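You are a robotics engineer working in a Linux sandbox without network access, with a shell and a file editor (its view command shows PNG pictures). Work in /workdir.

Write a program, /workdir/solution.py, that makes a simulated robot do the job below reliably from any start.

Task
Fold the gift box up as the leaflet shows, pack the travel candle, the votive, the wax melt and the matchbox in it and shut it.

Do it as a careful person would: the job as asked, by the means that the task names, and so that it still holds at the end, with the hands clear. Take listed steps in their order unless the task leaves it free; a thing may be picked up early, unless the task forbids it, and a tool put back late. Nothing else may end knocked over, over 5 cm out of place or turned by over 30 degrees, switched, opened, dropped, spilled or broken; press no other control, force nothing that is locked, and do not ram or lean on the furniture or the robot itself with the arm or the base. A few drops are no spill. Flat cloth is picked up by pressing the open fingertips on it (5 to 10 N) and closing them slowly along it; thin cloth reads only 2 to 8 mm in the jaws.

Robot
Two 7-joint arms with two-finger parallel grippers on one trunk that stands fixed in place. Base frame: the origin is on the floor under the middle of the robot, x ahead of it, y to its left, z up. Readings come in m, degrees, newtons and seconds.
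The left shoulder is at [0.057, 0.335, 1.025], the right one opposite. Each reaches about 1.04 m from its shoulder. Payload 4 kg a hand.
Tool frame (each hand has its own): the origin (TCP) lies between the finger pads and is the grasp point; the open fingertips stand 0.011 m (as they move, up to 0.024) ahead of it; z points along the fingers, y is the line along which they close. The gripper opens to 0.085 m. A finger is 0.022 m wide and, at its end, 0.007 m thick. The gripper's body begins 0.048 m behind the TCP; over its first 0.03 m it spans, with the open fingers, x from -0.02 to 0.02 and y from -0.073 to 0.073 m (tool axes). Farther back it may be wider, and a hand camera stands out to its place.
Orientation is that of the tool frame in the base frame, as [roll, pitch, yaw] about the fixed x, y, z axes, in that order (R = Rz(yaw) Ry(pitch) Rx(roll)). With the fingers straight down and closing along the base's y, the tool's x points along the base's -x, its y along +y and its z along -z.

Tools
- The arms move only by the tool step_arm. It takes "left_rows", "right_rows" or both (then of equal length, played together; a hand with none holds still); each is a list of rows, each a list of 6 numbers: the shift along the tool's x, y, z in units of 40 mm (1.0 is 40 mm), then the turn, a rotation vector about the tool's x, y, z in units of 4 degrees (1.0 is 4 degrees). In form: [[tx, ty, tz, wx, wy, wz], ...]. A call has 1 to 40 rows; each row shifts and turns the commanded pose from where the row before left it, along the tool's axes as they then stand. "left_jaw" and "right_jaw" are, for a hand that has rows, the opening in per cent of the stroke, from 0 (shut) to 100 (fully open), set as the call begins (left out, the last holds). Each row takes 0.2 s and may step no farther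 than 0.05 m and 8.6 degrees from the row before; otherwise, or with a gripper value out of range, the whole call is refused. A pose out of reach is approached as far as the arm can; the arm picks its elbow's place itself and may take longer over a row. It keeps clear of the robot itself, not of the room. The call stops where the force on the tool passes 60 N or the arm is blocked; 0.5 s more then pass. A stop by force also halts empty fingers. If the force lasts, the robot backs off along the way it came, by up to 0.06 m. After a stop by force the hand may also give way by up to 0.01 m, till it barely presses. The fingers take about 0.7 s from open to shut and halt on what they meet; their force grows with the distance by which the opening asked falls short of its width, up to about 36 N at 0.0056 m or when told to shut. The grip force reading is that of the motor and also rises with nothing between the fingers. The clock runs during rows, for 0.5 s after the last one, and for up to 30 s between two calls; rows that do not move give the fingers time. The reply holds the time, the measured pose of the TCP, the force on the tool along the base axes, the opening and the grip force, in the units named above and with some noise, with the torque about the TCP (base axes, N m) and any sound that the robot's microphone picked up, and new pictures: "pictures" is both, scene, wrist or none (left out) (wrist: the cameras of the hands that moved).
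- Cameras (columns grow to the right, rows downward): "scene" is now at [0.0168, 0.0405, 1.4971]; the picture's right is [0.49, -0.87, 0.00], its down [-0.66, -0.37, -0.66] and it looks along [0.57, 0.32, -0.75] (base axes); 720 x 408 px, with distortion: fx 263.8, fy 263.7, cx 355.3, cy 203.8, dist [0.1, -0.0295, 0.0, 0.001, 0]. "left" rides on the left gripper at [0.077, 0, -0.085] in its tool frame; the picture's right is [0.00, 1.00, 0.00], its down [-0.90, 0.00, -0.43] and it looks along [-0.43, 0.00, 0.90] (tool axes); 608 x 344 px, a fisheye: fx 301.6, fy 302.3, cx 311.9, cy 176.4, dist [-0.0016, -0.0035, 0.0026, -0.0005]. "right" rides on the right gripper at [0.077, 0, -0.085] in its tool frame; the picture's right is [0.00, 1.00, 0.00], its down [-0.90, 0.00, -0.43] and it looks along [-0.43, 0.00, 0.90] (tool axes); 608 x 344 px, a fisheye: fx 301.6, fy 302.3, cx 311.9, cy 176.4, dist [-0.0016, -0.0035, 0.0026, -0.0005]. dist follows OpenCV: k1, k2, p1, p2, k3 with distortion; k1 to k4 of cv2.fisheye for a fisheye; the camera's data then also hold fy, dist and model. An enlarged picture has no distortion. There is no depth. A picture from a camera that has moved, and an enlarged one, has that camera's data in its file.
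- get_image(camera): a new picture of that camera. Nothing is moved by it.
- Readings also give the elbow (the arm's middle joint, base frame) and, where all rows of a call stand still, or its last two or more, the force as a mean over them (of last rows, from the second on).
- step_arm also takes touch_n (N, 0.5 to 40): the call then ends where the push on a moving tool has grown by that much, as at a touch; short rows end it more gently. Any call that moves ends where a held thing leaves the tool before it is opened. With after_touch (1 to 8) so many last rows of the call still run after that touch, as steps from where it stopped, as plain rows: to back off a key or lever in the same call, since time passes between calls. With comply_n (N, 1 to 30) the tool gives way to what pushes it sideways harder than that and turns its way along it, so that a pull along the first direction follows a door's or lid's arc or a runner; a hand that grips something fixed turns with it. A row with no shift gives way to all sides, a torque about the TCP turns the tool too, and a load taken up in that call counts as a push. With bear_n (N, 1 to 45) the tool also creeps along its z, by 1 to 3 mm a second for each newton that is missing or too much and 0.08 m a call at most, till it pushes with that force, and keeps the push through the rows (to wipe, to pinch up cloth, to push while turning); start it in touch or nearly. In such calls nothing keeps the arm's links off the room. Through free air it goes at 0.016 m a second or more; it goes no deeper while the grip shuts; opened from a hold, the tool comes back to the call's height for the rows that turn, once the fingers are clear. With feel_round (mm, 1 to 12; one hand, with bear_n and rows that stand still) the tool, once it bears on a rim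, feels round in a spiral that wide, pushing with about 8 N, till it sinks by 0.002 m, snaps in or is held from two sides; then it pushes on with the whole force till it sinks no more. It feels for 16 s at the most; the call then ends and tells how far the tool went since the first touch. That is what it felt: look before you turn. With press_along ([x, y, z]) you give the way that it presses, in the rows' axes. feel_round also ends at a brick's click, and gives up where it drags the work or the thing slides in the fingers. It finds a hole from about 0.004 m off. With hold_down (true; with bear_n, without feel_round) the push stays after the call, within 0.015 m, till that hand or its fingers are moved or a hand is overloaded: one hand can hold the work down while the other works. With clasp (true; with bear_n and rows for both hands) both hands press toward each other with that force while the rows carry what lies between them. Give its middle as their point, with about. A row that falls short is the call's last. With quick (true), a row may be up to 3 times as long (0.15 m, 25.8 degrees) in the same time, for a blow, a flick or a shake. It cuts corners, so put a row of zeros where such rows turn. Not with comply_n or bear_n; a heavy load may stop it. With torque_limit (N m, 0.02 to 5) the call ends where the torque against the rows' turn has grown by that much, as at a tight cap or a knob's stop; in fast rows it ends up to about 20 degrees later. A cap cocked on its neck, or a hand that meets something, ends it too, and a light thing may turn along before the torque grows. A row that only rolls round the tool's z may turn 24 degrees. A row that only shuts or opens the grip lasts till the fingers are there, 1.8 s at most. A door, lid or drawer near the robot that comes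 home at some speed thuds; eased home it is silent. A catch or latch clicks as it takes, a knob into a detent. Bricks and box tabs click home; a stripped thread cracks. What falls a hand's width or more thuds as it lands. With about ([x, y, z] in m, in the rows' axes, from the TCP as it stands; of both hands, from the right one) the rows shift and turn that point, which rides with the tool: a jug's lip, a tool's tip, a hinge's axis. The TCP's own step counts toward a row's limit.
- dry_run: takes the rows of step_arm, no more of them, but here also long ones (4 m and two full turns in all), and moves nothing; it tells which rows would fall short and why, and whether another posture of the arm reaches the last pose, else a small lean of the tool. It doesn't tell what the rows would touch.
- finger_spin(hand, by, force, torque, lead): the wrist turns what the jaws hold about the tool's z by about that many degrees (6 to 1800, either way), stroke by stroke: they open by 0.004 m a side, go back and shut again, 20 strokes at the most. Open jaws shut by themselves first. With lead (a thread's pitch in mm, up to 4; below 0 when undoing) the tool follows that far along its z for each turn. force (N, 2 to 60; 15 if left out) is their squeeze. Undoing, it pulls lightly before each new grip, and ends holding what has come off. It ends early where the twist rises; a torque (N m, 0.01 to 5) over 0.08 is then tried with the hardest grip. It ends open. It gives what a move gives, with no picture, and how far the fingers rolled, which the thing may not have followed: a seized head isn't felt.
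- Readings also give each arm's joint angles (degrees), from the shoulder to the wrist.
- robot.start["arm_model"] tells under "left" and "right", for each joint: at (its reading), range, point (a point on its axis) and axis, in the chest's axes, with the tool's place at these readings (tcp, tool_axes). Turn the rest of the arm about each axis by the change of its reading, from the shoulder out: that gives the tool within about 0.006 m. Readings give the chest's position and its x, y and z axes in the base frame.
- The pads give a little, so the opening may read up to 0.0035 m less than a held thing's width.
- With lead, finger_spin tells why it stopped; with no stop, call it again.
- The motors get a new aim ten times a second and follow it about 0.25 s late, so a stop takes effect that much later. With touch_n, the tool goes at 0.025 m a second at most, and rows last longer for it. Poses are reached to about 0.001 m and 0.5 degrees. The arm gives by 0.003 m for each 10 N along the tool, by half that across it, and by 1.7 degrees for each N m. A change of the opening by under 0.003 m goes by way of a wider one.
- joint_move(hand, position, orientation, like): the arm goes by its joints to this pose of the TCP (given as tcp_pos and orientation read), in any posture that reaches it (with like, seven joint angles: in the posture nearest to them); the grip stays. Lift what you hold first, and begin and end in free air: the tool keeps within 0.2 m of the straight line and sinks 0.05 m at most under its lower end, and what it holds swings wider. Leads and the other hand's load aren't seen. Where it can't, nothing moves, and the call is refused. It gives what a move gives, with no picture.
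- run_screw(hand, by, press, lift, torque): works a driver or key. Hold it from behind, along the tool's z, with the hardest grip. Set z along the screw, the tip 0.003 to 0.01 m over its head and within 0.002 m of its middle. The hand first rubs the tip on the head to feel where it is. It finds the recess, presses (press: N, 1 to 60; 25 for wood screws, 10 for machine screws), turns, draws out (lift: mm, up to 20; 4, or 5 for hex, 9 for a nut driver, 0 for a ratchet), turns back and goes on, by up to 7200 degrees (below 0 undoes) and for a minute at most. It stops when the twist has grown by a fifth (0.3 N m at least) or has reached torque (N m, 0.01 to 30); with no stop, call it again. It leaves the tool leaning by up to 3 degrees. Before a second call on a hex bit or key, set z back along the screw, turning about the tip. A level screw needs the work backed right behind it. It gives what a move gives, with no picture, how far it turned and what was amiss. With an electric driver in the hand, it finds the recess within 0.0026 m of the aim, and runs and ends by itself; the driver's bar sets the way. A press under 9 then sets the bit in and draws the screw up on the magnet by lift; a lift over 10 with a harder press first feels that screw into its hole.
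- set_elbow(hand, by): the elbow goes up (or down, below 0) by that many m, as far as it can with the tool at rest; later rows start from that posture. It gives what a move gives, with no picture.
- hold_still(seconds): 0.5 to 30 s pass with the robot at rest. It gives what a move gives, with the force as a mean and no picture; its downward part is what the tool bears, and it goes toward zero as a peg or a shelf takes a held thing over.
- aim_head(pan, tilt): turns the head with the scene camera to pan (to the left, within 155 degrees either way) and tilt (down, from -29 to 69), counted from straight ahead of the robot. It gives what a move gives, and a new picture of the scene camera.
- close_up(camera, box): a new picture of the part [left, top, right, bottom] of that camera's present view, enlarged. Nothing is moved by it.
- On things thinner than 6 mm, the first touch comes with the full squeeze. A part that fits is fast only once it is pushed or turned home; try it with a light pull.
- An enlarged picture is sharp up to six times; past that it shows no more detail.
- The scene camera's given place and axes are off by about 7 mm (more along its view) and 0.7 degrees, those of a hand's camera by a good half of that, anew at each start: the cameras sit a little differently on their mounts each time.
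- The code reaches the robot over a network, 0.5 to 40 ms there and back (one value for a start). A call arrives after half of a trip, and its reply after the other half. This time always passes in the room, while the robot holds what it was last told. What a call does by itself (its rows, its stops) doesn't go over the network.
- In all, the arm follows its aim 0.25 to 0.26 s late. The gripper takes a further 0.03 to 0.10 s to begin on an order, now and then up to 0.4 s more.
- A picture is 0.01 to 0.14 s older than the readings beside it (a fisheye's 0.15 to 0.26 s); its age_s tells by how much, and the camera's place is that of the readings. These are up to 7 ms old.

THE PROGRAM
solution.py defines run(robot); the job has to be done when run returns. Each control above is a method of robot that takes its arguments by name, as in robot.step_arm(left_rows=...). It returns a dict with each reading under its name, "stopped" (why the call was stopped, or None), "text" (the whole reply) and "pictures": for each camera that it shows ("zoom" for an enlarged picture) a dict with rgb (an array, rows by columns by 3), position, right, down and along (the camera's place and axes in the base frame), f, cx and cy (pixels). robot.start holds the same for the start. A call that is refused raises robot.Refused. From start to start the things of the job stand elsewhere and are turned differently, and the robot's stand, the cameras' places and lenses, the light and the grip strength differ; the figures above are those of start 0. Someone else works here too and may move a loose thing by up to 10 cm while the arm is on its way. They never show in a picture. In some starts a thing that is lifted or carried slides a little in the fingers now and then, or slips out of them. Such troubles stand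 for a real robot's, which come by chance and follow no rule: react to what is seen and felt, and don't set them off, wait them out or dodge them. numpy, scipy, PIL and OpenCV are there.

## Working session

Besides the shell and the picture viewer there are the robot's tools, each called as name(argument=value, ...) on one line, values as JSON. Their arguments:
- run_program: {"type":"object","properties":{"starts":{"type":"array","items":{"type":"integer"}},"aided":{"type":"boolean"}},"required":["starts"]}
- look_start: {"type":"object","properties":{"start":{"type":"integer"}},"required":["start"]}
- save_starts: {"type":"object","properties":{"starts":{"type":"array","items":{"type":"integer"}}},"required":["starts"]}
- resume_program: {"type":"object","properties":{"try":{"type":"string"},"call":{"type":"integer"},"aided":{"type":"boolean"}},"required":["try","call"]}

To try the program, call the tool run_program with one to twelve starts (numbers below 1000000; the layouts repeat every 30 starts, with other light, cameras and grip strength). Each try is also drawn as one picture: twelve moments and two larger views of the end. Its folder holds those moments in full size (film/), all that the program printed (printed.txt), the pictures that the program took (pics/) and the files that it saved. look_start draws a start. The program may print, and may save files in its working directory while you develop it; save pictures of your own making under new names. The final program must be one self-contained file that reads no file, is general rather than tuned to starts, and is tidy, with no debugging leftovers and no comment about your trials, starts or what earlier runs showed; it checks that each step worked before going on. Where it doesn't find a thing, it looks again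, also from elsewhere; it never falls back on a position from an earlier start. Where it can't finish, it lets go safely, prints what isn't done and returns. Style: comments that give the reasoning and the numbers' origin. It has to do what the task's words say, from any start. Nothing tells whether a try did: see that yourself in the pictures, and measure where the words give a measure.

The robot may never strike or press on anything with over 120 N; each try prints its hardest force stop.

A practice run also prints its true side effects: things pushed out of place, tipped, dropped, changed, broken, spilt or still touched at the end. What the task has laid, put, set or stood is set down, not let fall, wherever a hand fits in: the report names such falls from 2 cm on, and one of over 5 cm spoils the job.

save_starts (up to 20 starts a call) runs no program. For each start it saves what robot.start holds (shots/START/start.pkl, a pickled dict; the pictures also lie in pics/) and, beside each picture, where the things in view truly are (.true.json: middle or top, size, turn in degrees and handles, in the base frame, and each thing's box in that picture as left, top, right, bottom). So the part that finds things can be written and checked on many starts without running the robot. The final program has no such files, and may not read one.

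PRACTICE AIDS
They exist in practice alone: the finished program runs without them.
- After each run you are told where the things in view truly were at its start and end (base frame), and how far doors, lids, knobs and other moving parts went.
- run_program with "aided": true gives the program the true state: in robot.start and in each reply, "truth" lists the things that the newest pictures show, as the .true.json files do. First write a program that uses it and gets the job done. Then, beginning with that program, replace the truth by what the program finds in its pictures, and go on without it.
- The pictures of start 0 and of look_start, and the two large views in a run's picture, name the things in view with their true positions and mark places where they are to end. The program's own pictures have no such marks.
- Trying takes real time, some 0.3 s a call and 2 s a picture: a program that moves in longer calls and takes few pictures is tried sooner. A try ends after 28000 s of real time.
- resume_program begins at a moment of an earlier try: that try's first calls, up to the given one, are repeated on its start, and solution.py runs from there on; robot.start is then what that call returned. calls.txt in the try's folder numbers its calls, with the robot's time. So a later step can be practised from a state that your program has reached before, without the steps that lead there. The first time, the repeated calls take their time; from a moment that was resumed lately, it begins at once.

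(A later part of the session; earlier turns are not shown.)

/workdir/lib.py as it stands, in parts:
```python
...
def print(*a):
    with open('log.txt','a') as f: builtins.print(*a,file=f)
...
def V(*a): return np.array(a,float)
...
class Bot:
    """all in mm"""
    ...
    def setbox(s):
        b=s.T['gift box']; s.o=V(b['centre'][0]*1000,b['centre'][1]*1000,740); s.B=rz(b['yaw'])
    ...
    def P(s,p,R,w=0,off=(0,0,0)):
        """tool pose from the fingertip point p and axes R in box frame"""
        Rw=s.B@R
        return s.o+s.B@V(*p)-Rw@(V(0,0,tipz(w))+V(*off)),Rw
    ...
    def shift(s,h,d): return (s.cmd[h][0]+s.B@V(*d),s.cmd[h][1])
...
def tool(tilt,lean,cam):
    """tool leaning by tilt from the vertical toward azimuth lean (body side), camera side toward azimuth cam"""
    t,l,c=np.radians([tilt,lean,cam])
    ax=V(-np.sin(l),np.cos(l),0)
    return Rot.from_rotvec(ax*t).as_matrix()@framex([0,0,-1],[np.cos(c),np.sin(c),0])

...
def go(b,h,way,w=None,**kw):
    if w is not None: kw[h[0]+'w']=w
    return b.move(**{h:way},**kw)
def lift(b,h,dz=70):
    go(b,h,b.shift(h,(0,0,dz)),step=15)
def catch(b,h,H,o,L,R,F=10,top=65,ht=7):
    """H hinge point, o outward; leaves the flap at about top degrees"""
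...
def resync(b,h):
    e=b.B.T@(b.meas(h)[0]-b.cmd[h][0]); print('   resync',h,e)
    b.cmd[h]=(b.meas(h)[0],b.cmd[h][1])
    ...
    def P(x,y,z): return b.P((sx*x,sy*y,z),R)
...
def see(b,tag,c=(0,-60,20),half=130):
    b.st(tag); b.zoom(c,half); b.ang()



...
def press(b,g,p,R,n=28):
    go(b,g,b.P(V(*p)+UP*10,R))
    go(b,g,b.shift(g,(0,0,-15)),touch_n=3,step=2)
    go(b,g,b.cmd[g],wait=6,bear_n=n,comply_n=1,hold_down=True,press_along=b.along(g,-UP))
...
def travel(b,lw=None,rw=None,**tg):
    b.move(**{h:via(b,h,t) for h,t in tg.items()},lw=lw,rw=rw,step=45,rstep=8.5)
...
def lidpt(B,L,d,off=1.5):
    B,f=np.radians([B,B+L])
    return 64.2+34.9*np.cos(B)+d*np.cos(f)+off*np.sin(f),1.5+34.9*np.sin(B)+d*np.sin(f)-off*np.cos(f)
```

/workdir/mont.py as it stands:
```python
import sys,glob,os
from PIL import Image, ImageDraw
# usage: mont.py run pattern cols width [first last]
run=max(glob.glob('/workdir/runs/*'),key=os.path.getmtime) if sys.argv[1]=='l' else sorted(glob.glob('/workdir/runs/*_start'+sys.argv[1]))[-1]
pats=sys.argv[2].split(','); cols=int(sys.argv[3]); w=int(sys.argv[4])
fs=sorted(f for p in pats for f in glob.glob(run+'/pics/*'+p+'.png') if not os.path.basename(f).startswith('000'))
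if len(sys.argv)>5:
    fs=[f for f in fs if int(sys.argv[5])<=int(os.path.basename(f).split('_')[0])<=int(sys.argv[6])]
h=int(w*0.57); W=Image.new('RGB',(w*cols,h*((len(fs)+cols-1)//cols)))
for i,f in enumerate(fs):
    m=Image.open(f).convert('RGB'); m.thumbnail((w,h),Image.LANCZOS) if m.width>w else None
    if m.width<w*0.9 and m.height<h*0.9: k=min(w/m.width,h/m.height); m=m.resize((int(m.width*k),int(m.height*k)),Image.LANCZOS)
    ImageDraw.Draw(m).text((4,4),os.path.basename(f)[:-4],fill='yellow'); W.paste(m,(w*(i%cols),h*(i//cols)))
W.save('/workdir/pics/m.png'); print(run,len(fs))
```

```bash
cd /workdir && ./L; python3 mont.py l zoom 3 520 187 300
```

```text
/workdir/runs/035_start1
   resync left [ -2.6  -0.2 -13. ]
  via left [  34.4   32.7    0.   142.6 -159.3   35.6   87.4]
  via right [ 25.3  64.    0.   32.5   0.   83.5 146.7]
[8] 72 L [-20.  -57.   39.9] [-0.9 -2.5 24.4] R [ -1.4 139.5  96.8] [0.5 1.1 0.2]
[9]  BW=14 FW=91 IW=92 LLW=82 LS=89 L=59 LF=84 RLW=79 RS=89 WT=87 | box [-0.9 -1.1  4. ] yaw -99.0 tilt 2
[10] 122 L [-20.  -62.   39.6] [-0.4 -9.  25.6] R [ -1.3  53.8 128.4] [ 2.3 23.8 26.2]
[11]  FW=91 IW=90 LLW=81 LS=89 L=95 LF=84 RFE=90 RLW=77 RS=89 WT=89 | box [-0.6 -3.1 11. ] yaw -99.0 tilt 8
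  STOP stopped in row 3 (right hand): the arm was blocked; the commanded pose []
[12] (88, 45) L [-20.9 -65.   39.6] [ -1.7 -12.1  26.9] R [  7.1  53.6 123.2] [-1.   4.3  0. ]
[13]  FW=91 IW=90 LLW=81 LS=89 L=95 LF=84 RFE=90 RLW=76 RS=89 WT=89 | box [  3.7 -11.6   6. ] yaw -104.0 tilt 4
  STOP stopped in row 8 (right hand): the arm was blocked; the commanded pose []
[14] (90, 55) L [-21.6 -63.6  39.5] [ -2.4 -10.5  23.5] R [ 12.   56.6 113.9] [1.3 4.5 0.2]
[15]  FW=91 IW=90 LBE=104 LLW=81 LS=89 L=95 LF=84 RLW=75 RS=89 WT=89 | box [  5.3 -16.4   2. ] yaw -107.0 tilt 0
  STOP stopped in row 9 (right hand): the arm was blocked; the commanded pose []
[16] (90, 65) L [-22.  -66.6  38.7] [ 0.4 -0.  -0.4] R [ 12.5  57.1 101.9] [ 0.8  1.1 -0.1]
[17]  BW=3 IW=90 LBE=87 LLW=81 LS=89 L=53 LF=84 RBE=81 RLW=75 RS=89 | box [ -19.2 -165.3    1. ] yaw -109.0 tilt 0
[18] (90, 72) L [-22.4 -66.7  39.4] [ 0.   0.  -0.7] R [ 0.7 -6.6 63.6] [ 0.4 -0.1  0.3]
[19]  BW=2 IW=90 LBE=85 LLW=81 LS=89 L=53 LF=84 RBE=81 RLW=75 RS=89 | box [ -20.5 -184.7    2. ] yaw -108.0 tilt 0
/workdir/runs/035_start1 6
```

View /workdir/pics/m.png

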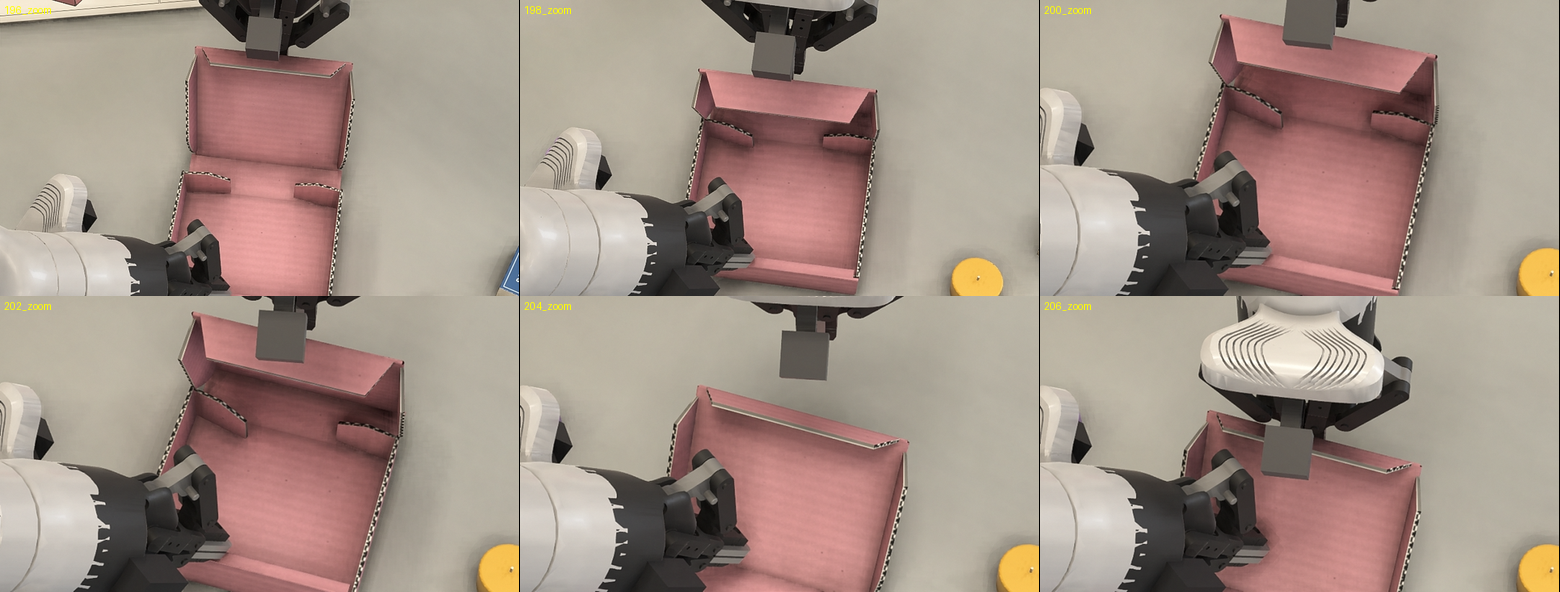

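```bash
cd /workdir && cat > e1.py <<'E'
def run(robot):
    b=Bot(robot); b.setbox()
    lift(b,'left',30); lift(b,'right',30)
    g,h='left','right'; R=tool(0,0,180); RH=tool(28,-160,110)
    travel(b,right=b.P((170,0,110),R),rw=0)
    b.r=robot.set_elbow(hand=h,by=0.3)
    travel(b,**{g:b.P((15,5,80),RH),h:b.P((0,255,70),R)})
    press(b,g,(15,5,2),RH)
    catch(b,h,V(0,99.1,0),V(0,1,0),144.4,R,F=4,top=30)
    def X(y,z,w=0): return b.P((0,y+7,z),R)
    go(b,h,[X(240,70),X(254,45)],step=15); resync(b,h); see(b,'caught',(0,150,40),200)
    w=50
    def G(y,z,w=w): return b.P((0,y-w/2,z),R,w)
    go(b,h,[G(255,90)],w=w)
    go(b,h,[G(248,60),G(248,18)],step=20); see(b,'behind',(0,150,40),200)
    def A(B,L,dz=18):
        y,z=lidpt(B,L,144.4); return G(y,z-dz)
    go(b,h,[A(3,14),A(6,22),A(10,32),A(10,44),A(10,55)],step=12); see(b,'65',(0,150,60),220)
    y,z=lidpt(10,55,118)
    def F(y,z): return b.P((0,y,z+8),R,3)
    go(b,h,F(y,z),w=0,step=6,wait=3); see(b,'grip',(0,150,60),220); print(b.r[h+'_gripper_width'])
    for B,L in ((25,40),(45,30),(70,25),(92,15)):
        go(b,h,F(*lidpt(B,L,118,0)),step=12,wait=1); see(b,str((B,L)),(0,100,80),240)
    for B,L in ((70,10),(45,10),(20,10),(0,0)):
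        go(b,h,F(*lidpt(B,L,118,0)),step=12,wait=1); see(b,str((B,L)),(0,100,80),240)
    go(b,g,b.shift(g,(0,20,50)),step=8,wait=2); see(b,'let',(0,60,40),240)
    go(b,g,b.shift(g,(-30,20,70)),step=15,wait=2); see(b,'let',(0,60,40),240)
E
cat lib.py e1.py > solution.py
```

```text
(no output)
```

resume_program(try="027_start1", call=80, aided=true)

```text
start 1: the program ran to its end; ended at 196 s after 43 calls; force stops 0; side effects: none; picture: runs/036_start1/film.png
truly, at the start (base frame, m): gift box middle [0.456, -0.012, 0.741], turned -96.0 degrees; travel candle middle [0.413, 0.299, 0.753], turned 32.0 degrees; gift box inside top [0.457, -0.013, 0.743], turned -96.0 degrees; votive middle [0.376, -0.165, 0.754], turned -50.0 degrees; wax melt middle [0.503, 0.171, 0.749], turned 31.0 degrees; matchbox middle [0.425, -0.25, 0.748], turned -29.0 degrees; gift box left side middle [0.466, 0.076, 0.741], turned to 0.0 degrees (shut 90.0, open 0.0); gift box left front ear middle [0.384, 0.085, 0.741], turned to 0.0 degrees (shut 90.0, open 0.0); gift box right side middle [0.446, -0.101, 0.741], turned to 0.0 degrees (shut 90.0, open 0.0); gift box left back ear middle [0.546, 0.067, 0.741], turned to 0.0 degrees (shut 90.0, open 0.0); gift box right front ear middle [0.364, -0.091, 0.741], turned to 0.0 degrees (shut 90.0, open 0.0); gift box right back ear middle [0.526, -0.11, 0.741], turned to 0.0 degrees (shut 90.0, open 0.0); gift box front wall middle [0.374, -0.003, 0.741], turned to -0.0 degrees (shut 90.0, open 0.0); gift box wall top middle [0.354, -0.001, 0.741], turned to 0.0 degrees (shut 90.0, open 0.0); gift box inner wall middle [0.333, 0.001, 0.741], turned to 0.0 degrees (shut 90.0, open 0.0); gift box back wall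 middle [0.537, -0.021, 0.741], turned to -0.0 degrees (shut 90.0, open 0.0)
truly, at the end (base frame, m): gift box middle [0.46, -0.012, 0.742], turned -96.0 degrees; travel candle middle [0.413, 0.299, 0.753], turned 32.0 degrees; gift box inside top [0.462, -0.012, 0.743], turned -96.0 degrees; votive middle [0.376, -0.165, 0.754], turned -50.0 degrees; wax melt middle [0.503, 0.171, 0.749], turned 31.0 degrees; matchbox middle [0.425, -0.25, 0.748], turned -29.0 degrees; gift box lid flap middle [0.689, -0.037, 0.744], turned to 1.1 degrees (shut 90.0, open 0.0); gift box lid middle [0.617, -0.029, 0.743], turned to 1.1 degrees (shut 90.0, open 0.0); gift box right lid wing middle [0.611, -0.109, 0.743], turned to -0.0 degrees (shut 90.0, open 0.0); gift box left lid wing middle [0.628, 0.05, 0.743], turned to -0.0 degrees (shut 90.0, open 0.0); gift box left back ear middle [0.528, 0.033, 0.759], turned to 84.7 degrees (shut 90.0, open 0.0); gift box left side middle [0.468, 0.06, 0.759], turned to 88.7 degrees (shut 90.0, open 0.0); gift box back wall middle [0.541, -0.021, 0.741], turned to -0.0 degrees (shut 90.0, open 0.0); gift box wall top middle [0.399, -0.005, 0.777], turned to 87.2 degrees (shut 90.0, open 0.0); gift box right back ear middle [0.518, -0.071, 0.759], turned to 80.8 degrees (shut 90.0, open 0.0); gift box inner wall middle [0.403, -0.006, 0.76], turned to 91.7 degrees (shut 90.0, open 0.0)
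truly, parts that move: gift box left side turns from 90 (shut) to 0 (open) degrees: 0 at the start, 0 to 88.7 on the way, 88.7 at the end; gift box left front ear turns from 90 (shut) to 0 (open) degrees: 0 at the start, 0 to 89.4 on the way, 89.4 at the end; gift box right side turns from 90 (shut) to 0 (open) degrees: 0 at the start, 0 to 88.7 on the way, 88.7 at the end; gift box left back ear turns from 90 (shut) to 0 (open) degrees: 0 at the start, 0 to 84.7 on the way, 84.7 at the end; gift box right front ear turns from 90 (shut) to 0 (open) degrees: 0 at the start, 0 to 89.4 on the way, 89.4 at the end; gift box right back ear turns from 90 (shut) to 0 (open) degrees: 0 at the start, 0 to 80.8 on the way, 80.8 at the end; gift box front wall turns from 90 (shut) to 0 (open) degrees: -0 at the start, -0 to 89.1 on the way, 89.1 at the end; gift box wall top turns from 90 (shut) to 0 (open) degrees: 0 at the start, 0 to 87.2 on the way, 87.2 at the end
```

```bash
cd /workdir && ./L | sed 's/ IW=9.//;s/ LBE=8.//;s/ RBE=8.//;s/ FW=[89].//;s/ [LR]S=8.//g;s/ WT=8.//;s/ [LR]FE=[89].//g'; python3 mont.py l zoom 4 400 105 300
```

```text
/workdir/runs/036_start1
  via right [ 21.9  26.    0.  108.3   0.   45.7  62.1]
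  via left [ 30.2  34.6   0.  110.2 -54.3  24.5   3.9]
  via right [24.4 72.3  0.  19.4  0.  88.3 59.6]
[12] push L [14.7  7.7  2.8] [-1.5 -1.2 27.7] R [ -1.8 250.2  -0.2] [0.7 3.7 2.1]
[13] up L [14.7  7.6  2.7] [-1.3 -1.1 27.6] R [ -1.4 232.1  73.3] [-1.3  6.6  3.1]
   resync right [-2.4 -2.8 -1.7]
[14] caught L [14.8  7.5  2.8] [-1.1 -0.5 27.9] R [ -2.4 258.1  43.3] [-0.   0.1  0.2]
[15]  BW=0 L=1 LF=1 | box [1.  0.1 1. ] yaw -96.0 tilt 0
[17] behind L [14.8  7.7  2.8] [-0.8 -1.7 27.3] R [  1.4 223.3  17.8] [0.1 0.4 0.4]
[18]  BW=0 L=1 LF=1 | box [1.  0.1 1. ] yaw -96.0 tilt 0
[19] 65 L [14.8  7.7  2.8] [-0.8 -1.6 28.1] R [  0.5 136.4 120. ] [-0.4 -0.6  0.6]
[20]  BW=0 LLW=-0 L=1 | box [1.  0.1 1. ] yaw -96.0 tilt 0
[21] grip L [14.8  7.7  2.8] [-1.  -1.4 27.6] R [  0.3 149.5 122.7] [0.2 0.2 0.1]
[22]  BW=0 L=1 LF=1 | box [0.9 1.1 1. ] yaw -96.0 tilt 0
0.0
[23] (25, 40) L [14.8  7.7  2.8] [-0.7 -1.1 27.8] R [  0.5 145.4 131.5] [ 0.4 -0.5  0.3]
[24]  BW=0 LLW=-0 L=1 | box [0.9 1.1 1. ] yaw -96.0 tilt 0
[25] (45, 30) L [14.9  7.7  2.8] [-1.6 -1.1 26.9] R [  0.3 120.2 148.8] [ 0.6 -0.4  0.1]
[26]  BW=0 L=1 RLW=-0 | box [0.9 1.1 1. ] yaw -96.0 tilt 0
[27] (70, 25) L [14.9  7.7  2.8] [-1.2 -1.8 27.8] R [  0.5  66.4 160.2] [ 0.1 -0.6  0.7]
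[28]  BW=0 L=1 RLW=-0 | box [0.9 1.1 1. ] yaw -96.0 tilt 0
[29] (92, 15) L [14.9  7.7  2.8] [-1.1 -1.6 27.1] R [  0.4  28.5 158.6] [ 0.7 -0.  -0.5]
[30]  BW=0 L=1 RLW=-0 | box [0.9 1.1 1. ] yaw -96.0 tilt 0
[31] (70, 10) L [14.9  7.7  2.8] [-1.1 -1.7 26.7] R [  1.3  97.4 159. ] [-0.1  0.2 -0.1]
[32]  BW=0 L=1 RLW=-0 | box [0.9 1.1 1. ] yaw -96.0 tilt 0
[33] (45, 10) L [14.9  7.8  2.8] [-1.1 -1.1 27.5] R [  1.  157.8 130.7] [-0.   0.2  0. ]
[34]  BW=0 L=1 LF=1 | box [0.9 1.1 1. ] yaw -96.0 tilt 0
[35] (20, 10) L [14.9  7.8  2.8] [-0.9 -0.9 27.4] R [ -0.3 200.4  82. ] [-0.8  0.4 -0.5]
[36]  BW=0 L=1 LF=1 | box [0.9 1.1 1. ] yaw -96.0 tilt 0
[37] (0, 0) L [14.9  7.8  2.8] [-1.6 -1.  28.2] R [  1.  217.1   9.8] [ 0.7  0.4 -0.2]
[38]  BW=0 L=1 LF=1 | box [0.9 1.1 1. ] yaw -96.0 tilt 0
[39] let L [11.6 23.3 36.2] [-0.2 -0.   0.2] R [  0.9 217.3   9.8] [-0.2  0.1 -0.1]
[40]  BW=-0 L=1 LF=1 | box [-1.2  1.9  2. ] yaw -96.0 tilt 0
[41] let L [-19.7  43.5 107. ] [-0.3  0.1  0.2] R [  0.9 217.3   9.9] [ 0.1 -0.1  0.2]
[42]  BW=-0 LLW=-0 L=1 LF=1 RLW=-0 | box [-1.2  1.9  2. ] yaw -96.0 tilt 0
/workdir/runs/036_start1 14
```

View /workdir/pics/m.png

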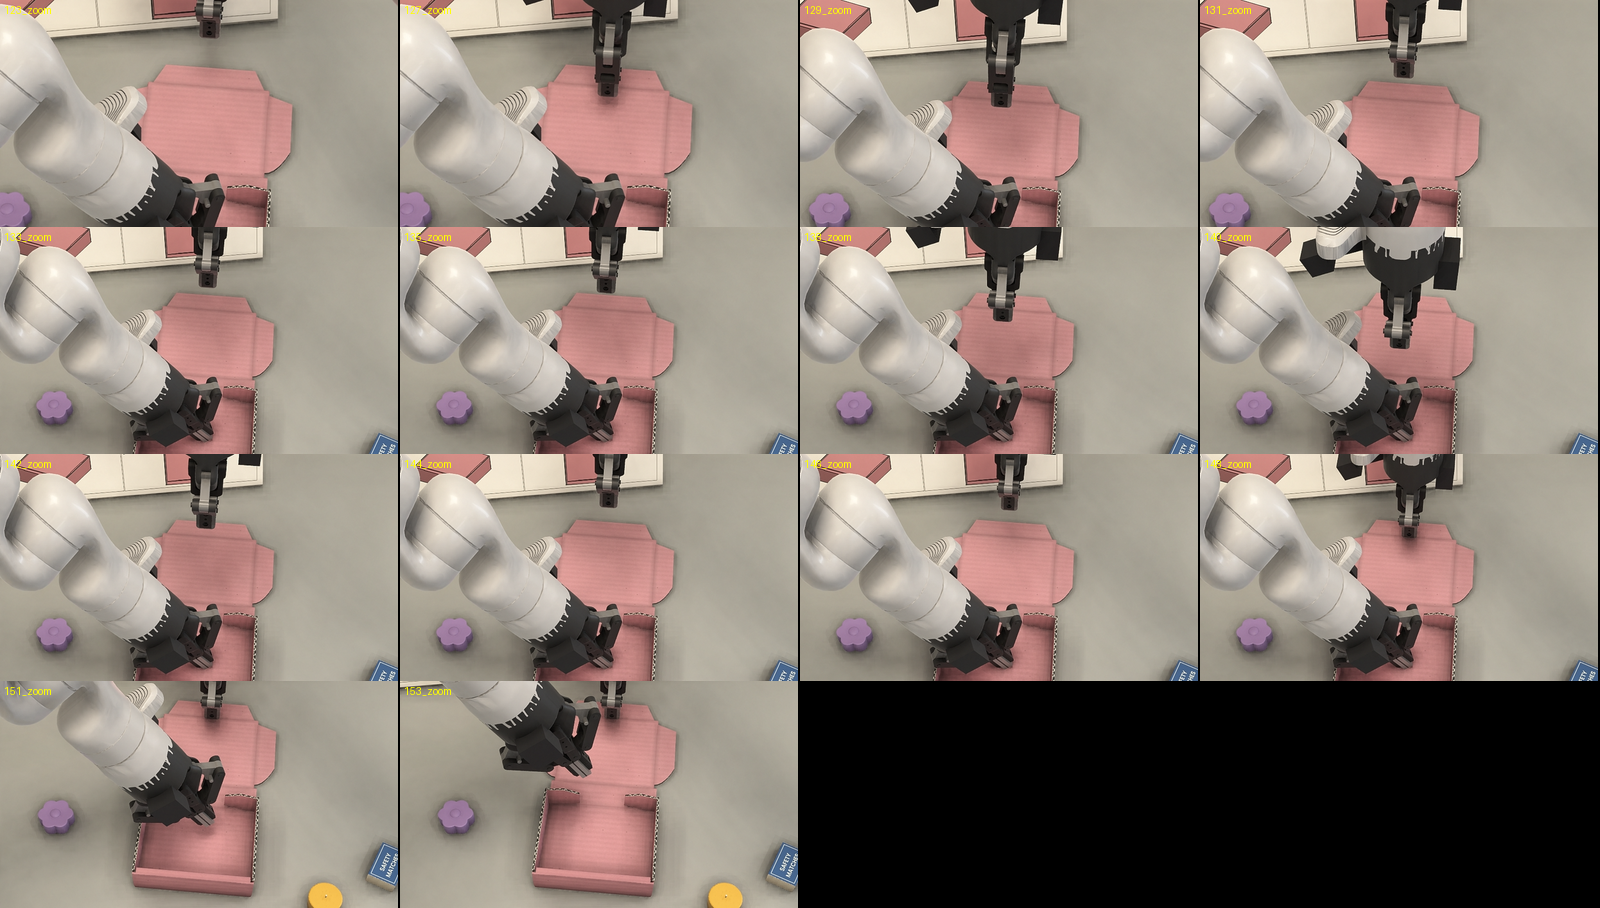

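```bash
cd /workdir && python3 - <<'E'
s=open('e1.py').read()
s=s.replace("F=4,top=30","F=4,top=55").replace("[X(240,70),X(254,45)]","[X(205,105),X(232,80),X(250,60)]").replace("G(248,60),G(248,18)","G(245,60),G(245,26)").replace("[A(3,14),A(6,22),A(10,32)","[A(4,20),A(10,32)")
open('e1.py','w').write(s)
E
cat lib.py e1.py > solution.py
cat > M <<'E'
#!/bin/bash
/workdir/L $1 | sed 's/ IW=9.//;s/ LBE=8.//;s/ RBE=8.//;s/ FW=[89].//;s/ [LR]S=8.//g;s/ WT=8.//;s/ [LR]FE=[89].//g' | grep -v via
E
chmod +x M
```

```text
(no output)
```

resume_program(try="027_start1", call=80, aided=true)

```text
start 1: the program ran to its end; ended at 195 s after 43 calls; force stops 1, the hardest at 60 N; side effects: gift flap is still touched; picture: runs/037_start1/film.png
truly, at the start (base frame, m): gift box middle [0.456, -0.012, 0.741], turned -96.0 degrees; travel candle middle [0.413, 0.299, 0.753], turned 32.0 degrees; gift box inside top [0.457, -0.013, 0.743], turned -96.0 degrees; votive middle [0.376, -0.165, 0.754], turned -50.0 degrees; wax melt middle [0.503, 0.171, 0.749], turned 31.0 degrees; matchbox middle [0.425, -0.25, 0.748], turned -29.0 degrees; gift box left side middle [0.466, 0.076, 0.741], turned to 0.0 degrees (shut 90.0, open 0.0); gift box left front ear middle [0.384, 0.085, 0.741], turned to 0.0 degrees (shut 90.0, open 0.0); gift box right side middle [0.446, -0.101, 0.741], turned to 0.0 degrees (shut 90.0, open 0.0); gift box left back ear middle [0.546, 0.067, 0.741], turned to 0.0 degrees (shut 90.0, open 0.0); gift box right front ear middle [0.364, -0.091, 0.741], turned to 0.0 degrees (shut 90.0, open 0.0); gift box right back ear middle [0.526, -0.11, 0.741], turned to 0.0 degrees (shut 90.0, open 0.0); gift box front wall middle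 [0.374, -0.003, 0.741], turned to -0.0 degrees (shut 90.0, open 0.0); gift box wall top middle [0.354, -0.001, 0.741], turned to 0.0 degrees (shut 90.0, open 0.0); gift box inner wall middle [0.333, 0.001, 0.741], turned to 0.0 degrees (shut 90.0, open 0.0); gift box back wall middle [0.537, -0.021, 0.741], turned to -0.0 degrees (shut 90.0, open 0.0)
truly, at the end (base frame, m): gift box middle [0.454, -0.016, 0.758], turned -95.0 degrees; travel candle middle [0.413, 0.299, 0.753], turned 32.0 degrees; gift box inside top [0.456, -0.016, 0.759], turned -95.0 degrees; votive middle [0.376, -0.165, 0.754], turned -50.0 degrees; wax melt middle [0.503, 0.171, 0.749], turned 31.0 degrees; matchbox middle [0.425, -0.25, 0.748], turned -29.0 degrees; gift box lid flap middle [0.669, -0.034, 0.756], turned to 88.7 degrees (shut 90.0, open 0.0); gift box lid middle [0.61, -0.029, 0.742], turned to 4.7 degrees (shut 90.0, open 0.0); gift box left lid wing middle [0.619, 0.05, 0.742], turned to -2.6 degrees (shut 90.0, open 0.0); gift box right lid wing middle [0.605, -0.109, 0.742], turned to 0.1 degrees (shut 90.0, open 0.0); gift box left side middle [0.463, 0.056, 0.775], turned to 88.7 degrees (shut 90.0, open 0.0); gift box left back ear middle [0.523, 0.03, 0.763], turned to 84.6 degrees (shut 90.0, open 0.0); gift box wall top middle [0.401, -0.011, 0.804], turned to 87.1 degrees (shut 90.0, open 0.0); gift box back wall middle [0.534, -0.023, 0.743], turned to 7.1 degrees (shut 90.0, open 0.0); gift box inner wall middle [0.401, -0.011, 0.787], turned to 91.7 degrees (shut 90.0, open 0.0); gift box front wall middle [0.394, -0.011, 0.788], turned to 89.1 degrees (shut 90.0, open 0.0)
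truly, parts that move: gift box left side turns from 90 (shut) to 0 (open) degrees: 0 at the start, 0 to 88.7 on the way, 88.7 at the end; gift box left front ear turns from 90 (shut) to 0 (open) degrees: 0 at the start, 0 to 89.4 on the way, 89.4 at the end; gift box right side turns from 90 (shut) to 0 (open) degrees: 0 at the start, 0 to 88.7 on the way, 88.6 at the end; gift box left back ear turns from 90 (shut) to 0 (open) degrees: 0 at the start, 0 to 88.3 on the way, 84.6 at the end; gift box right front ear turns from 90 (shut) to 0 (open) degrees: 0 at the start, 0 to 89.4 on the way, 89.4 at the end; gift box right back ear turns from 90 (shut) to 0 (open) degrees: 0 at the start, 0 to 88.3 on the way, 80.8 at the end; gift box front wall turns from 90 (shut) to 0 (open) degrees: -0 at the start, -0 to 89.1 on the way, 89.1 at the end; gift box wall top turns from 90 (shut) to 0 (open) degrees: 0 at the start, 0 to 87.2 on the way, 87.1 at the end
```

```bash
cd /workdir && ./M; python3 mont.py l zoom 4 400 105 300
```

```text
/workdir/runs/037_start1
[12] push L [14.2  7.6  3. ] [-1.3 -1.4 28.2] R [ -1.1 250.1  -0.4] [-0.7  3.8  2.5]
[13] up L [14.4  7.4  3. ] [-1.1 -0.5 27.3] R [ -0.6 188.  119.1] [-1.2  3.1  3.6]
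   resync right [-1.7 -1.2 -1.6]
[14] caught L [14.5  7.5  3. ] [-1.6 -1.4 27.9] R [ -1.7 255.8  58.4] [-0.6 -0.3  0.1]
[15]  BW=0 L=20 LF=1 | box [0. 0. 1.] yaw -96.0 tilt 0
[17] behind L [14.5  7.5  3. ] [-0.7 -1.8 27.8] R [  1.3 220.2  26.6] [0.  0.5 0.7]
[18]  BW=0 L=14 LF=1 | box [0. 0. 1.] yaw -96.0 tilt 0
[19] 65 L [14.5  7.5  2.9] [-0.7 -1.4 28.7] R [  0.2 136.8 120.4] [0.3 1.3 0.3]
[20]  BW=6 L=59 LF=2 | box [0. 0. 1.] yaw -96.0 tilt 0
[21] grip L [14.5  7.5  3. ] [-0.9 -1.2 27.9] R [ -0.2 149.  121.6] [-0.1 -2.3  0.2]
[22]  BW=17 L=48 LF=25 | box [0. 0. 1.] yaw -96.0 tilt 0
0.0028
[23] (25, 40) L [14.5  7.6  3. ] [-1.5 -1.2 28. ] R [ -0.1 143.9 129.2] [ 0.6 -3.9 -5.9]
[24]  BW=29 L=37 LF=23 | box [0. 0. 1.] yaw -96.0 tilt 0
[25] (45, 30) L [14.6  7.6  3. ] [-1.  -1.  28.3] R [ -0.  118.4 145.5] [ 0.1 -2.9 -9.8]
[26]  BW=49 L=26 LF=14 | box [1.  0.1 1. ] yaw -96.0 tilt 0
[27] (70, 25) L [15.6  6.8  4.7] [ 0.3 -7.  27.7] R [  2.2  72.8 159.6] [  1.4   8.7 -13.2]
[28]  BW=68 L=22 LF=0 | box [2.  0.2 3. ] yaw -97.0 tilt 2
[29] (92, 15) L [11.2  6.1  5.4] [ -7.9 -12.7  24.1] R [  5.1  38.6 157.5] [  4.9  11.8 -13. ]
[30]  BW=79 L=25 LF=-14 | box [-2.3  2.8  4. ] yaw -109.0 tilt 2
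  STOP stopped in row 5 (left hand): the force on the tool passed its limit a []
[31] (70, 10) L [11.7  9.9  7.6] [-0.1 -4.4  5.8] R [  4.1  68.4 161.5] [-0.9  3.5 -2.9]
[32]  BW=65 L=30 LF=-6 | box [0.4 6.1 5. ] yaw -99.0 tilt 3
[33] (45, 10) L [10.5 10.5  4.5] [-0.5 -0.6  3.3] R [ -0.2 152.2 128.1] [-1.1 -0.8  0.6]
[34]  BW=27 L=37 LF=24 | box [0.5 5.1 2. ] yaw -96.0 tilt 0
[35] (20, 10) L [10.8 10.3  4.5] [ 0.1 -0.7  4.3] R [ -1.2 196.6  79.7] [-0.8  2.8  3. ]
[36]  BW=0 L=39 LF=50 | box [0.5 5.1 2. ] yaw -95.0 tilt 0
[37] (0, 0) L [10.7 10.1  4.4] [ 0.5 -1.6  4.5] R [ -0.8 212.4   6.9] [-0.8  1.7  1.4]
[38]  BW=0 L=0 LF=89 | box [ 2.5 -4.8  2. ] yaw -95.0 tilt 0
[39] let L [ 8.6 29.2 53.3] [-0.2 -0.6  0.3] R [ -1.2 211.6   6.4] [-0.1 -0.4  1.1]
[40]  BW=7 L=5 LF=89 | box [ 3.4 -3.7 18. ] yaw -95.0 tilt 12
[41] let L [-23.5  47.6 123.2] [-0.3 -0.1  0.2] R [ -1.1 211.7   6.4] [0.1 0.  1.1]
[42]  BW=7 LLW=-3 L=5 LF=89 RLW=0 | box [ 3.4 -3.7 18. ] yaw -95.0 tilt 12
/workdir/runs/037_start1 14
```

View /workdir/pics/m.png

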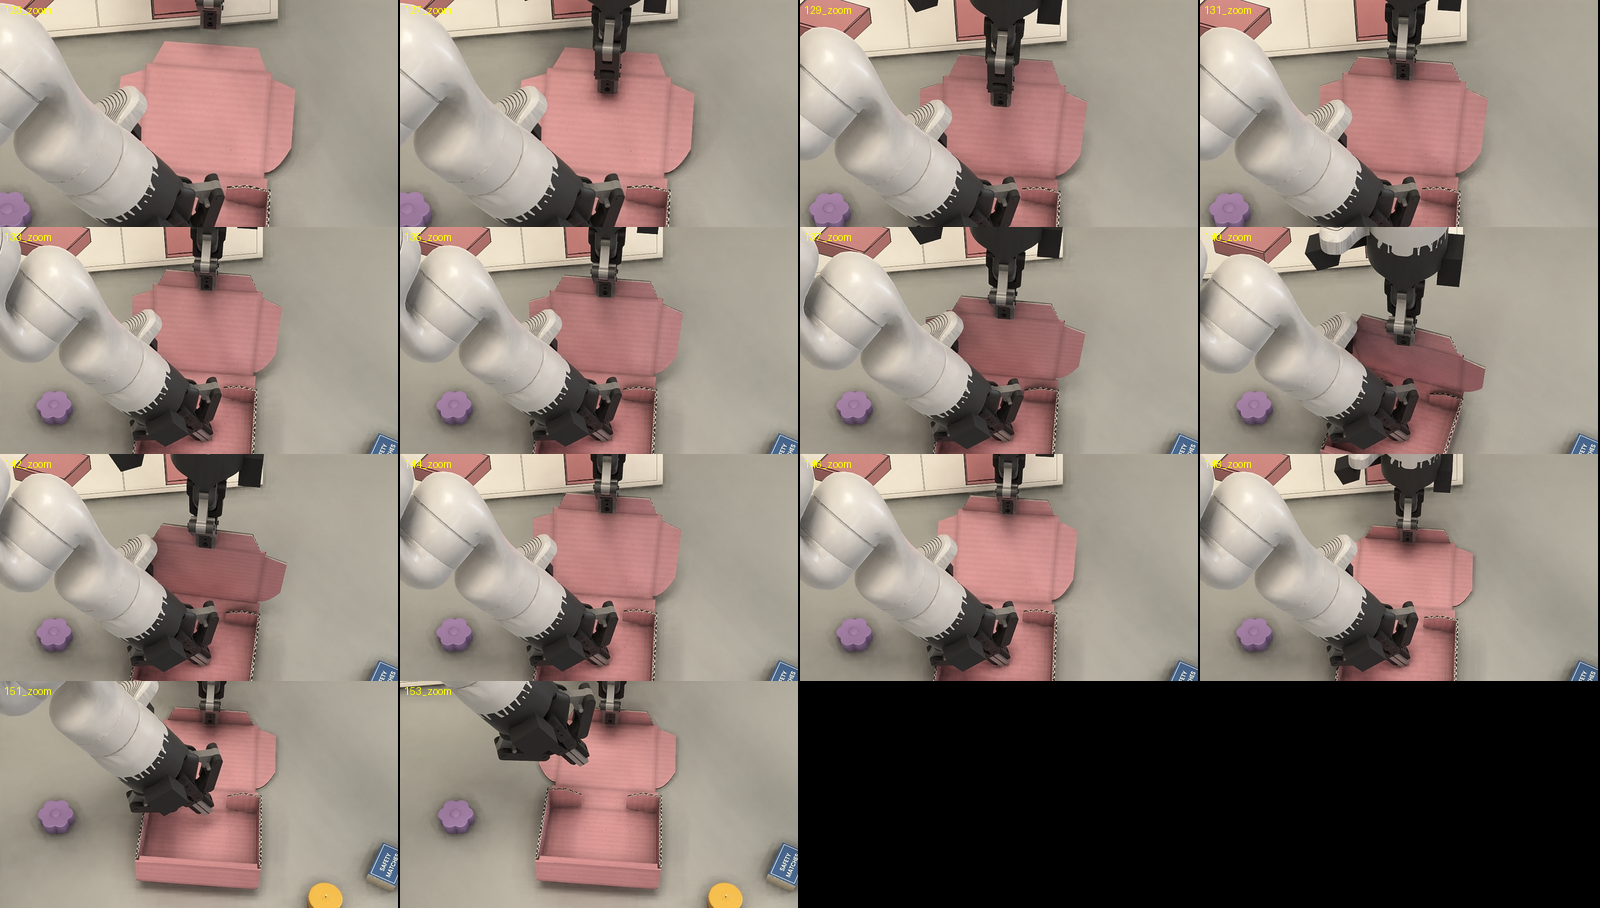

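```bash
cd /workdir && cat > top.py <<'E'
import pickle,json,numpy as np,cv2,sys
def proj(P,X):
    d=X-np.array(P['position']); c=np.stack([d@P['right'],d@P['down'],d@P['along']],-1)
    x,y=c[...,0]/c[...,2],c[...,1]/c[...,2]; k=P.get('dist'); r2=x*x+y*y
    if k is not None and P.get('model')=='fisheye':
        r=np.sqrt(r2)+1e-9; t=np.arctan2(r*np.abs(c[...,2]),c[...,2]); s=t*(1+k[0]*t**2+k[1]*t**4+k[2]*t**6+k[3]*t**8)/r*np.sign(c[...,2]); x,y=x*s,y*s
    elif k is not None:
        s=1+k[0]*r2+k[1]*r2**2+k[4]*r2**3; x,y=x*s+2*k[2]*x*y+k[3]*(r2+2*x*x),y*s+k[2]*(r2+2*y*y)+2*k[3]*x*y; x=np.where((r2>3)|(c[...,2]<0),99,x)
    return P['cx']+P['f']*x,P['cy']+P.get('fy',P['f'])*y
if __name__=='__main__':
  ids=[int(a) for a in sys.argv[1:]]; ims=[]
  for i in ids:
    s=pickle.load(open(f'shots/{i}/start.pkl','rb')); P=s['pictures']['scene']
    res=0.004; xs=np.arange(1.15,0,-res); ys=np.arange(0.7,-0.9,-res)
    X=np.stack(list(np.meshgrid(xs,ys,indexing='ij'))+[np.full((len(xs),len(ys)),0.74)],-1)
    u,v=proj(P,X); im=cv2.remap(np.array(P['rgb']),u.astype('f'),v.astype('f'),cv2.INTER_LINEAR)
    def px(x,y): return int((0.7-y)/res),int((1.15-x)/res)
    for sy in(1,-1): cv2.circle(im,px(0.06,0.335*sy),int(0.725/res),(0,255,255),1)
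    cv2.putText(im,str(i),(5,20),0,0.7,(255,255,0),2); ims.append(im)
  while len(ims)%4: ims.append(ims[0]*0)
  cv2.imwrite('pics/m.png',np.vstack([np.hstack(ims[i:i+4]) for i in range(0,len(ims),4)])[...,::-1])
E
python3 -c "
import pickle
s=pickle.load(open('/workdir/shots/1/start.pkl','rb'))
for k,P in s['pictures'].items(): print(k,{a:(b if a!='rgb' else b.shape) for a,b in P.items()})"; python3 top.py $(seq 0 15)
```

```text
scene {'position': array([ 1.4100e-02, -1.0000e-03,  1.4816e+00]), 'right': array([-0.0139, -0.9999,  0.    ]), 'down': array([-0.8707,  0.0121, -0.4916]), 'along': array([ 0.4915, -0.0068, -0.8708]), 'f': 243.5, 'cx': 355.3, 'cy': 203.8, 'fy': 243.4, 'dist': array([ 0.1   , -0.0295,  0.    ,  0.001 ,  0.    ]), 'model': 'radial', 'age_s': 0.037, 'rgb': (408, 720, 3)}
right {'position': array([ 0.361 , -0.1361,  1.1559]), 'right': array([-3.e-04,  1.e+00, -6.e-04]), 'down': array([9.027e-01, 5.000e-04, 4.303e-01]), 'along': array([ 4.303e-01, -4.000e-04, -9.027e-01]), 'f': 301.6, 'cx': 311.9, 'cy': 176.4, 'fy': 302.3, 'dist': array([-0.0016, -0.0035,  0.0026, -0.0005]), 'model': 'fisheye', 'age_s': 0.219, 'rgb': (344, 608, 3)}
left {'position': array([0.3615, 0.1406, 1.1409]), 'right': array([-2.e-04,  1.e+00, -6.e-04]), 'down': array([9.026e-01, 6.000e-04, 4.306e-01]), 'along': array([ 4.306e-01, -5.000e-04, -9.026e-01]), 'f': 301.6, 'cx': 311.9, 'cy': 176.4, 'fy': 302.3, 'dist': array([-0.0016, -0.0035,  0.0026, -0.0005]), 'model': 'fisheye', 'age_s': 0.162, 'rgb': (344, 608, 3)}
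```

View /workdir/pics/m.png

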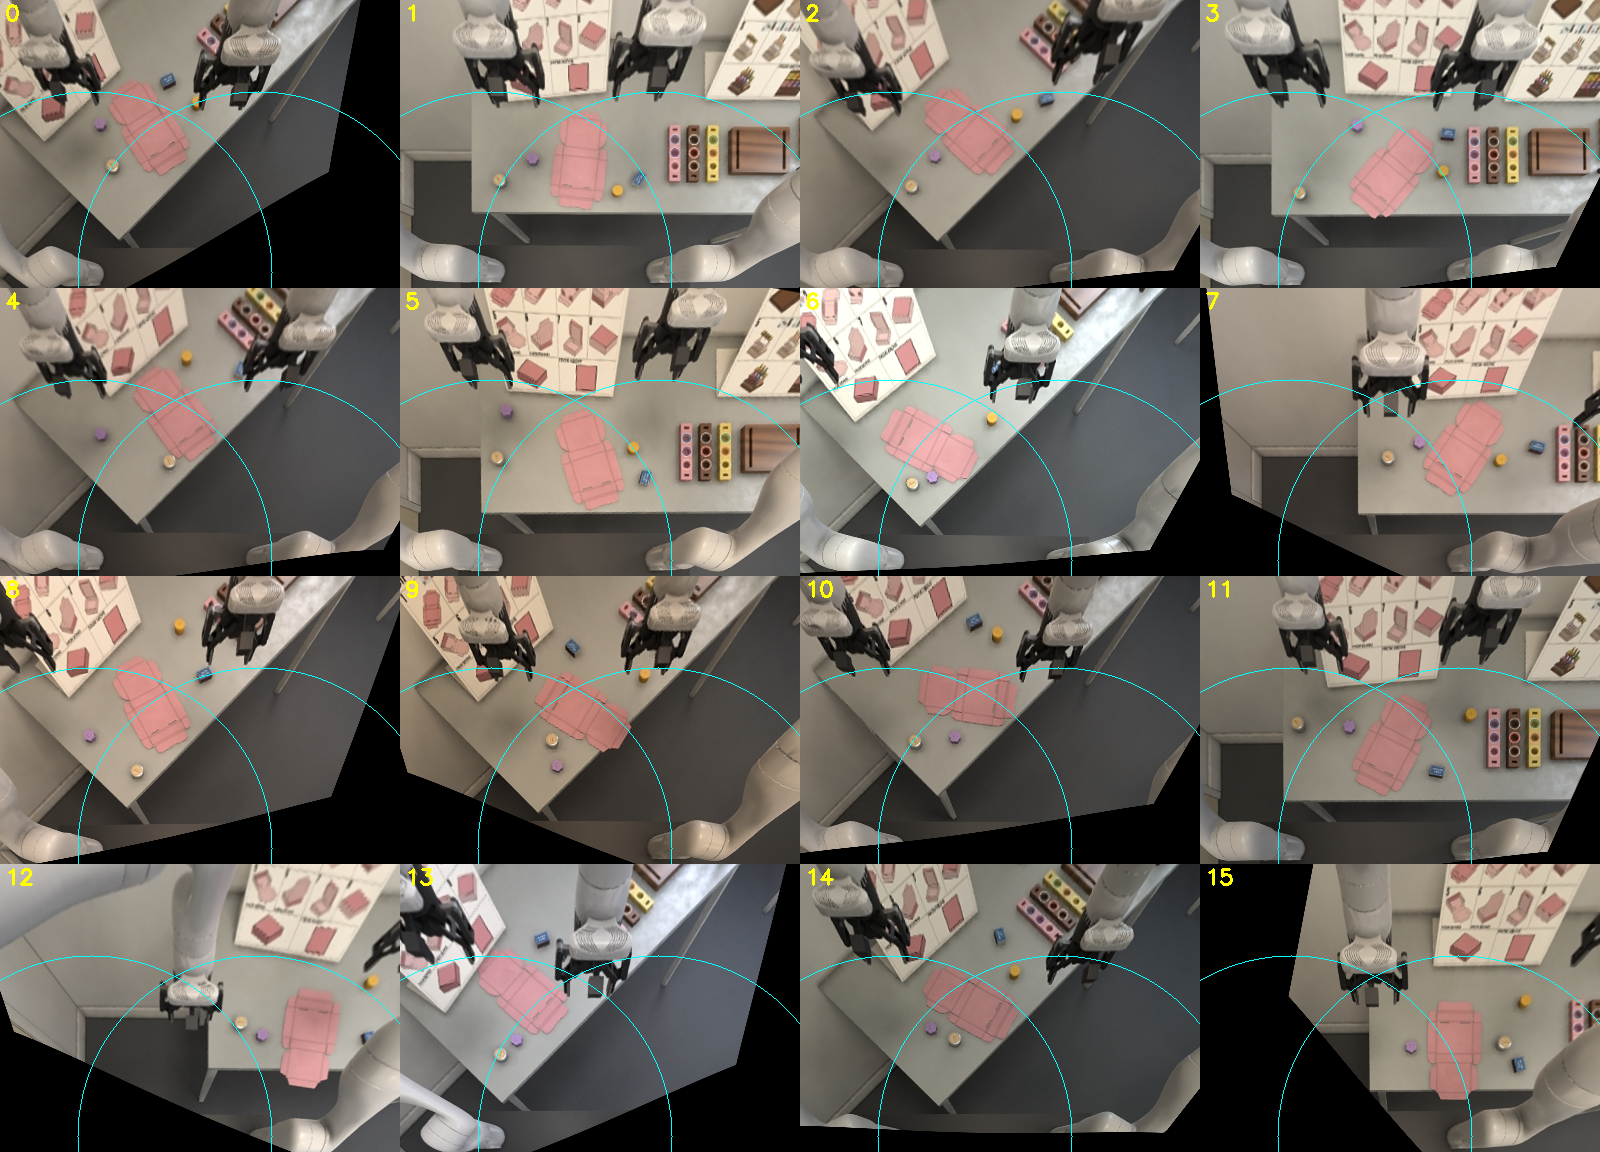

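```bash
cd /workdir && python3 top.py $(seq 16 29)
```

```text
(no output)
```

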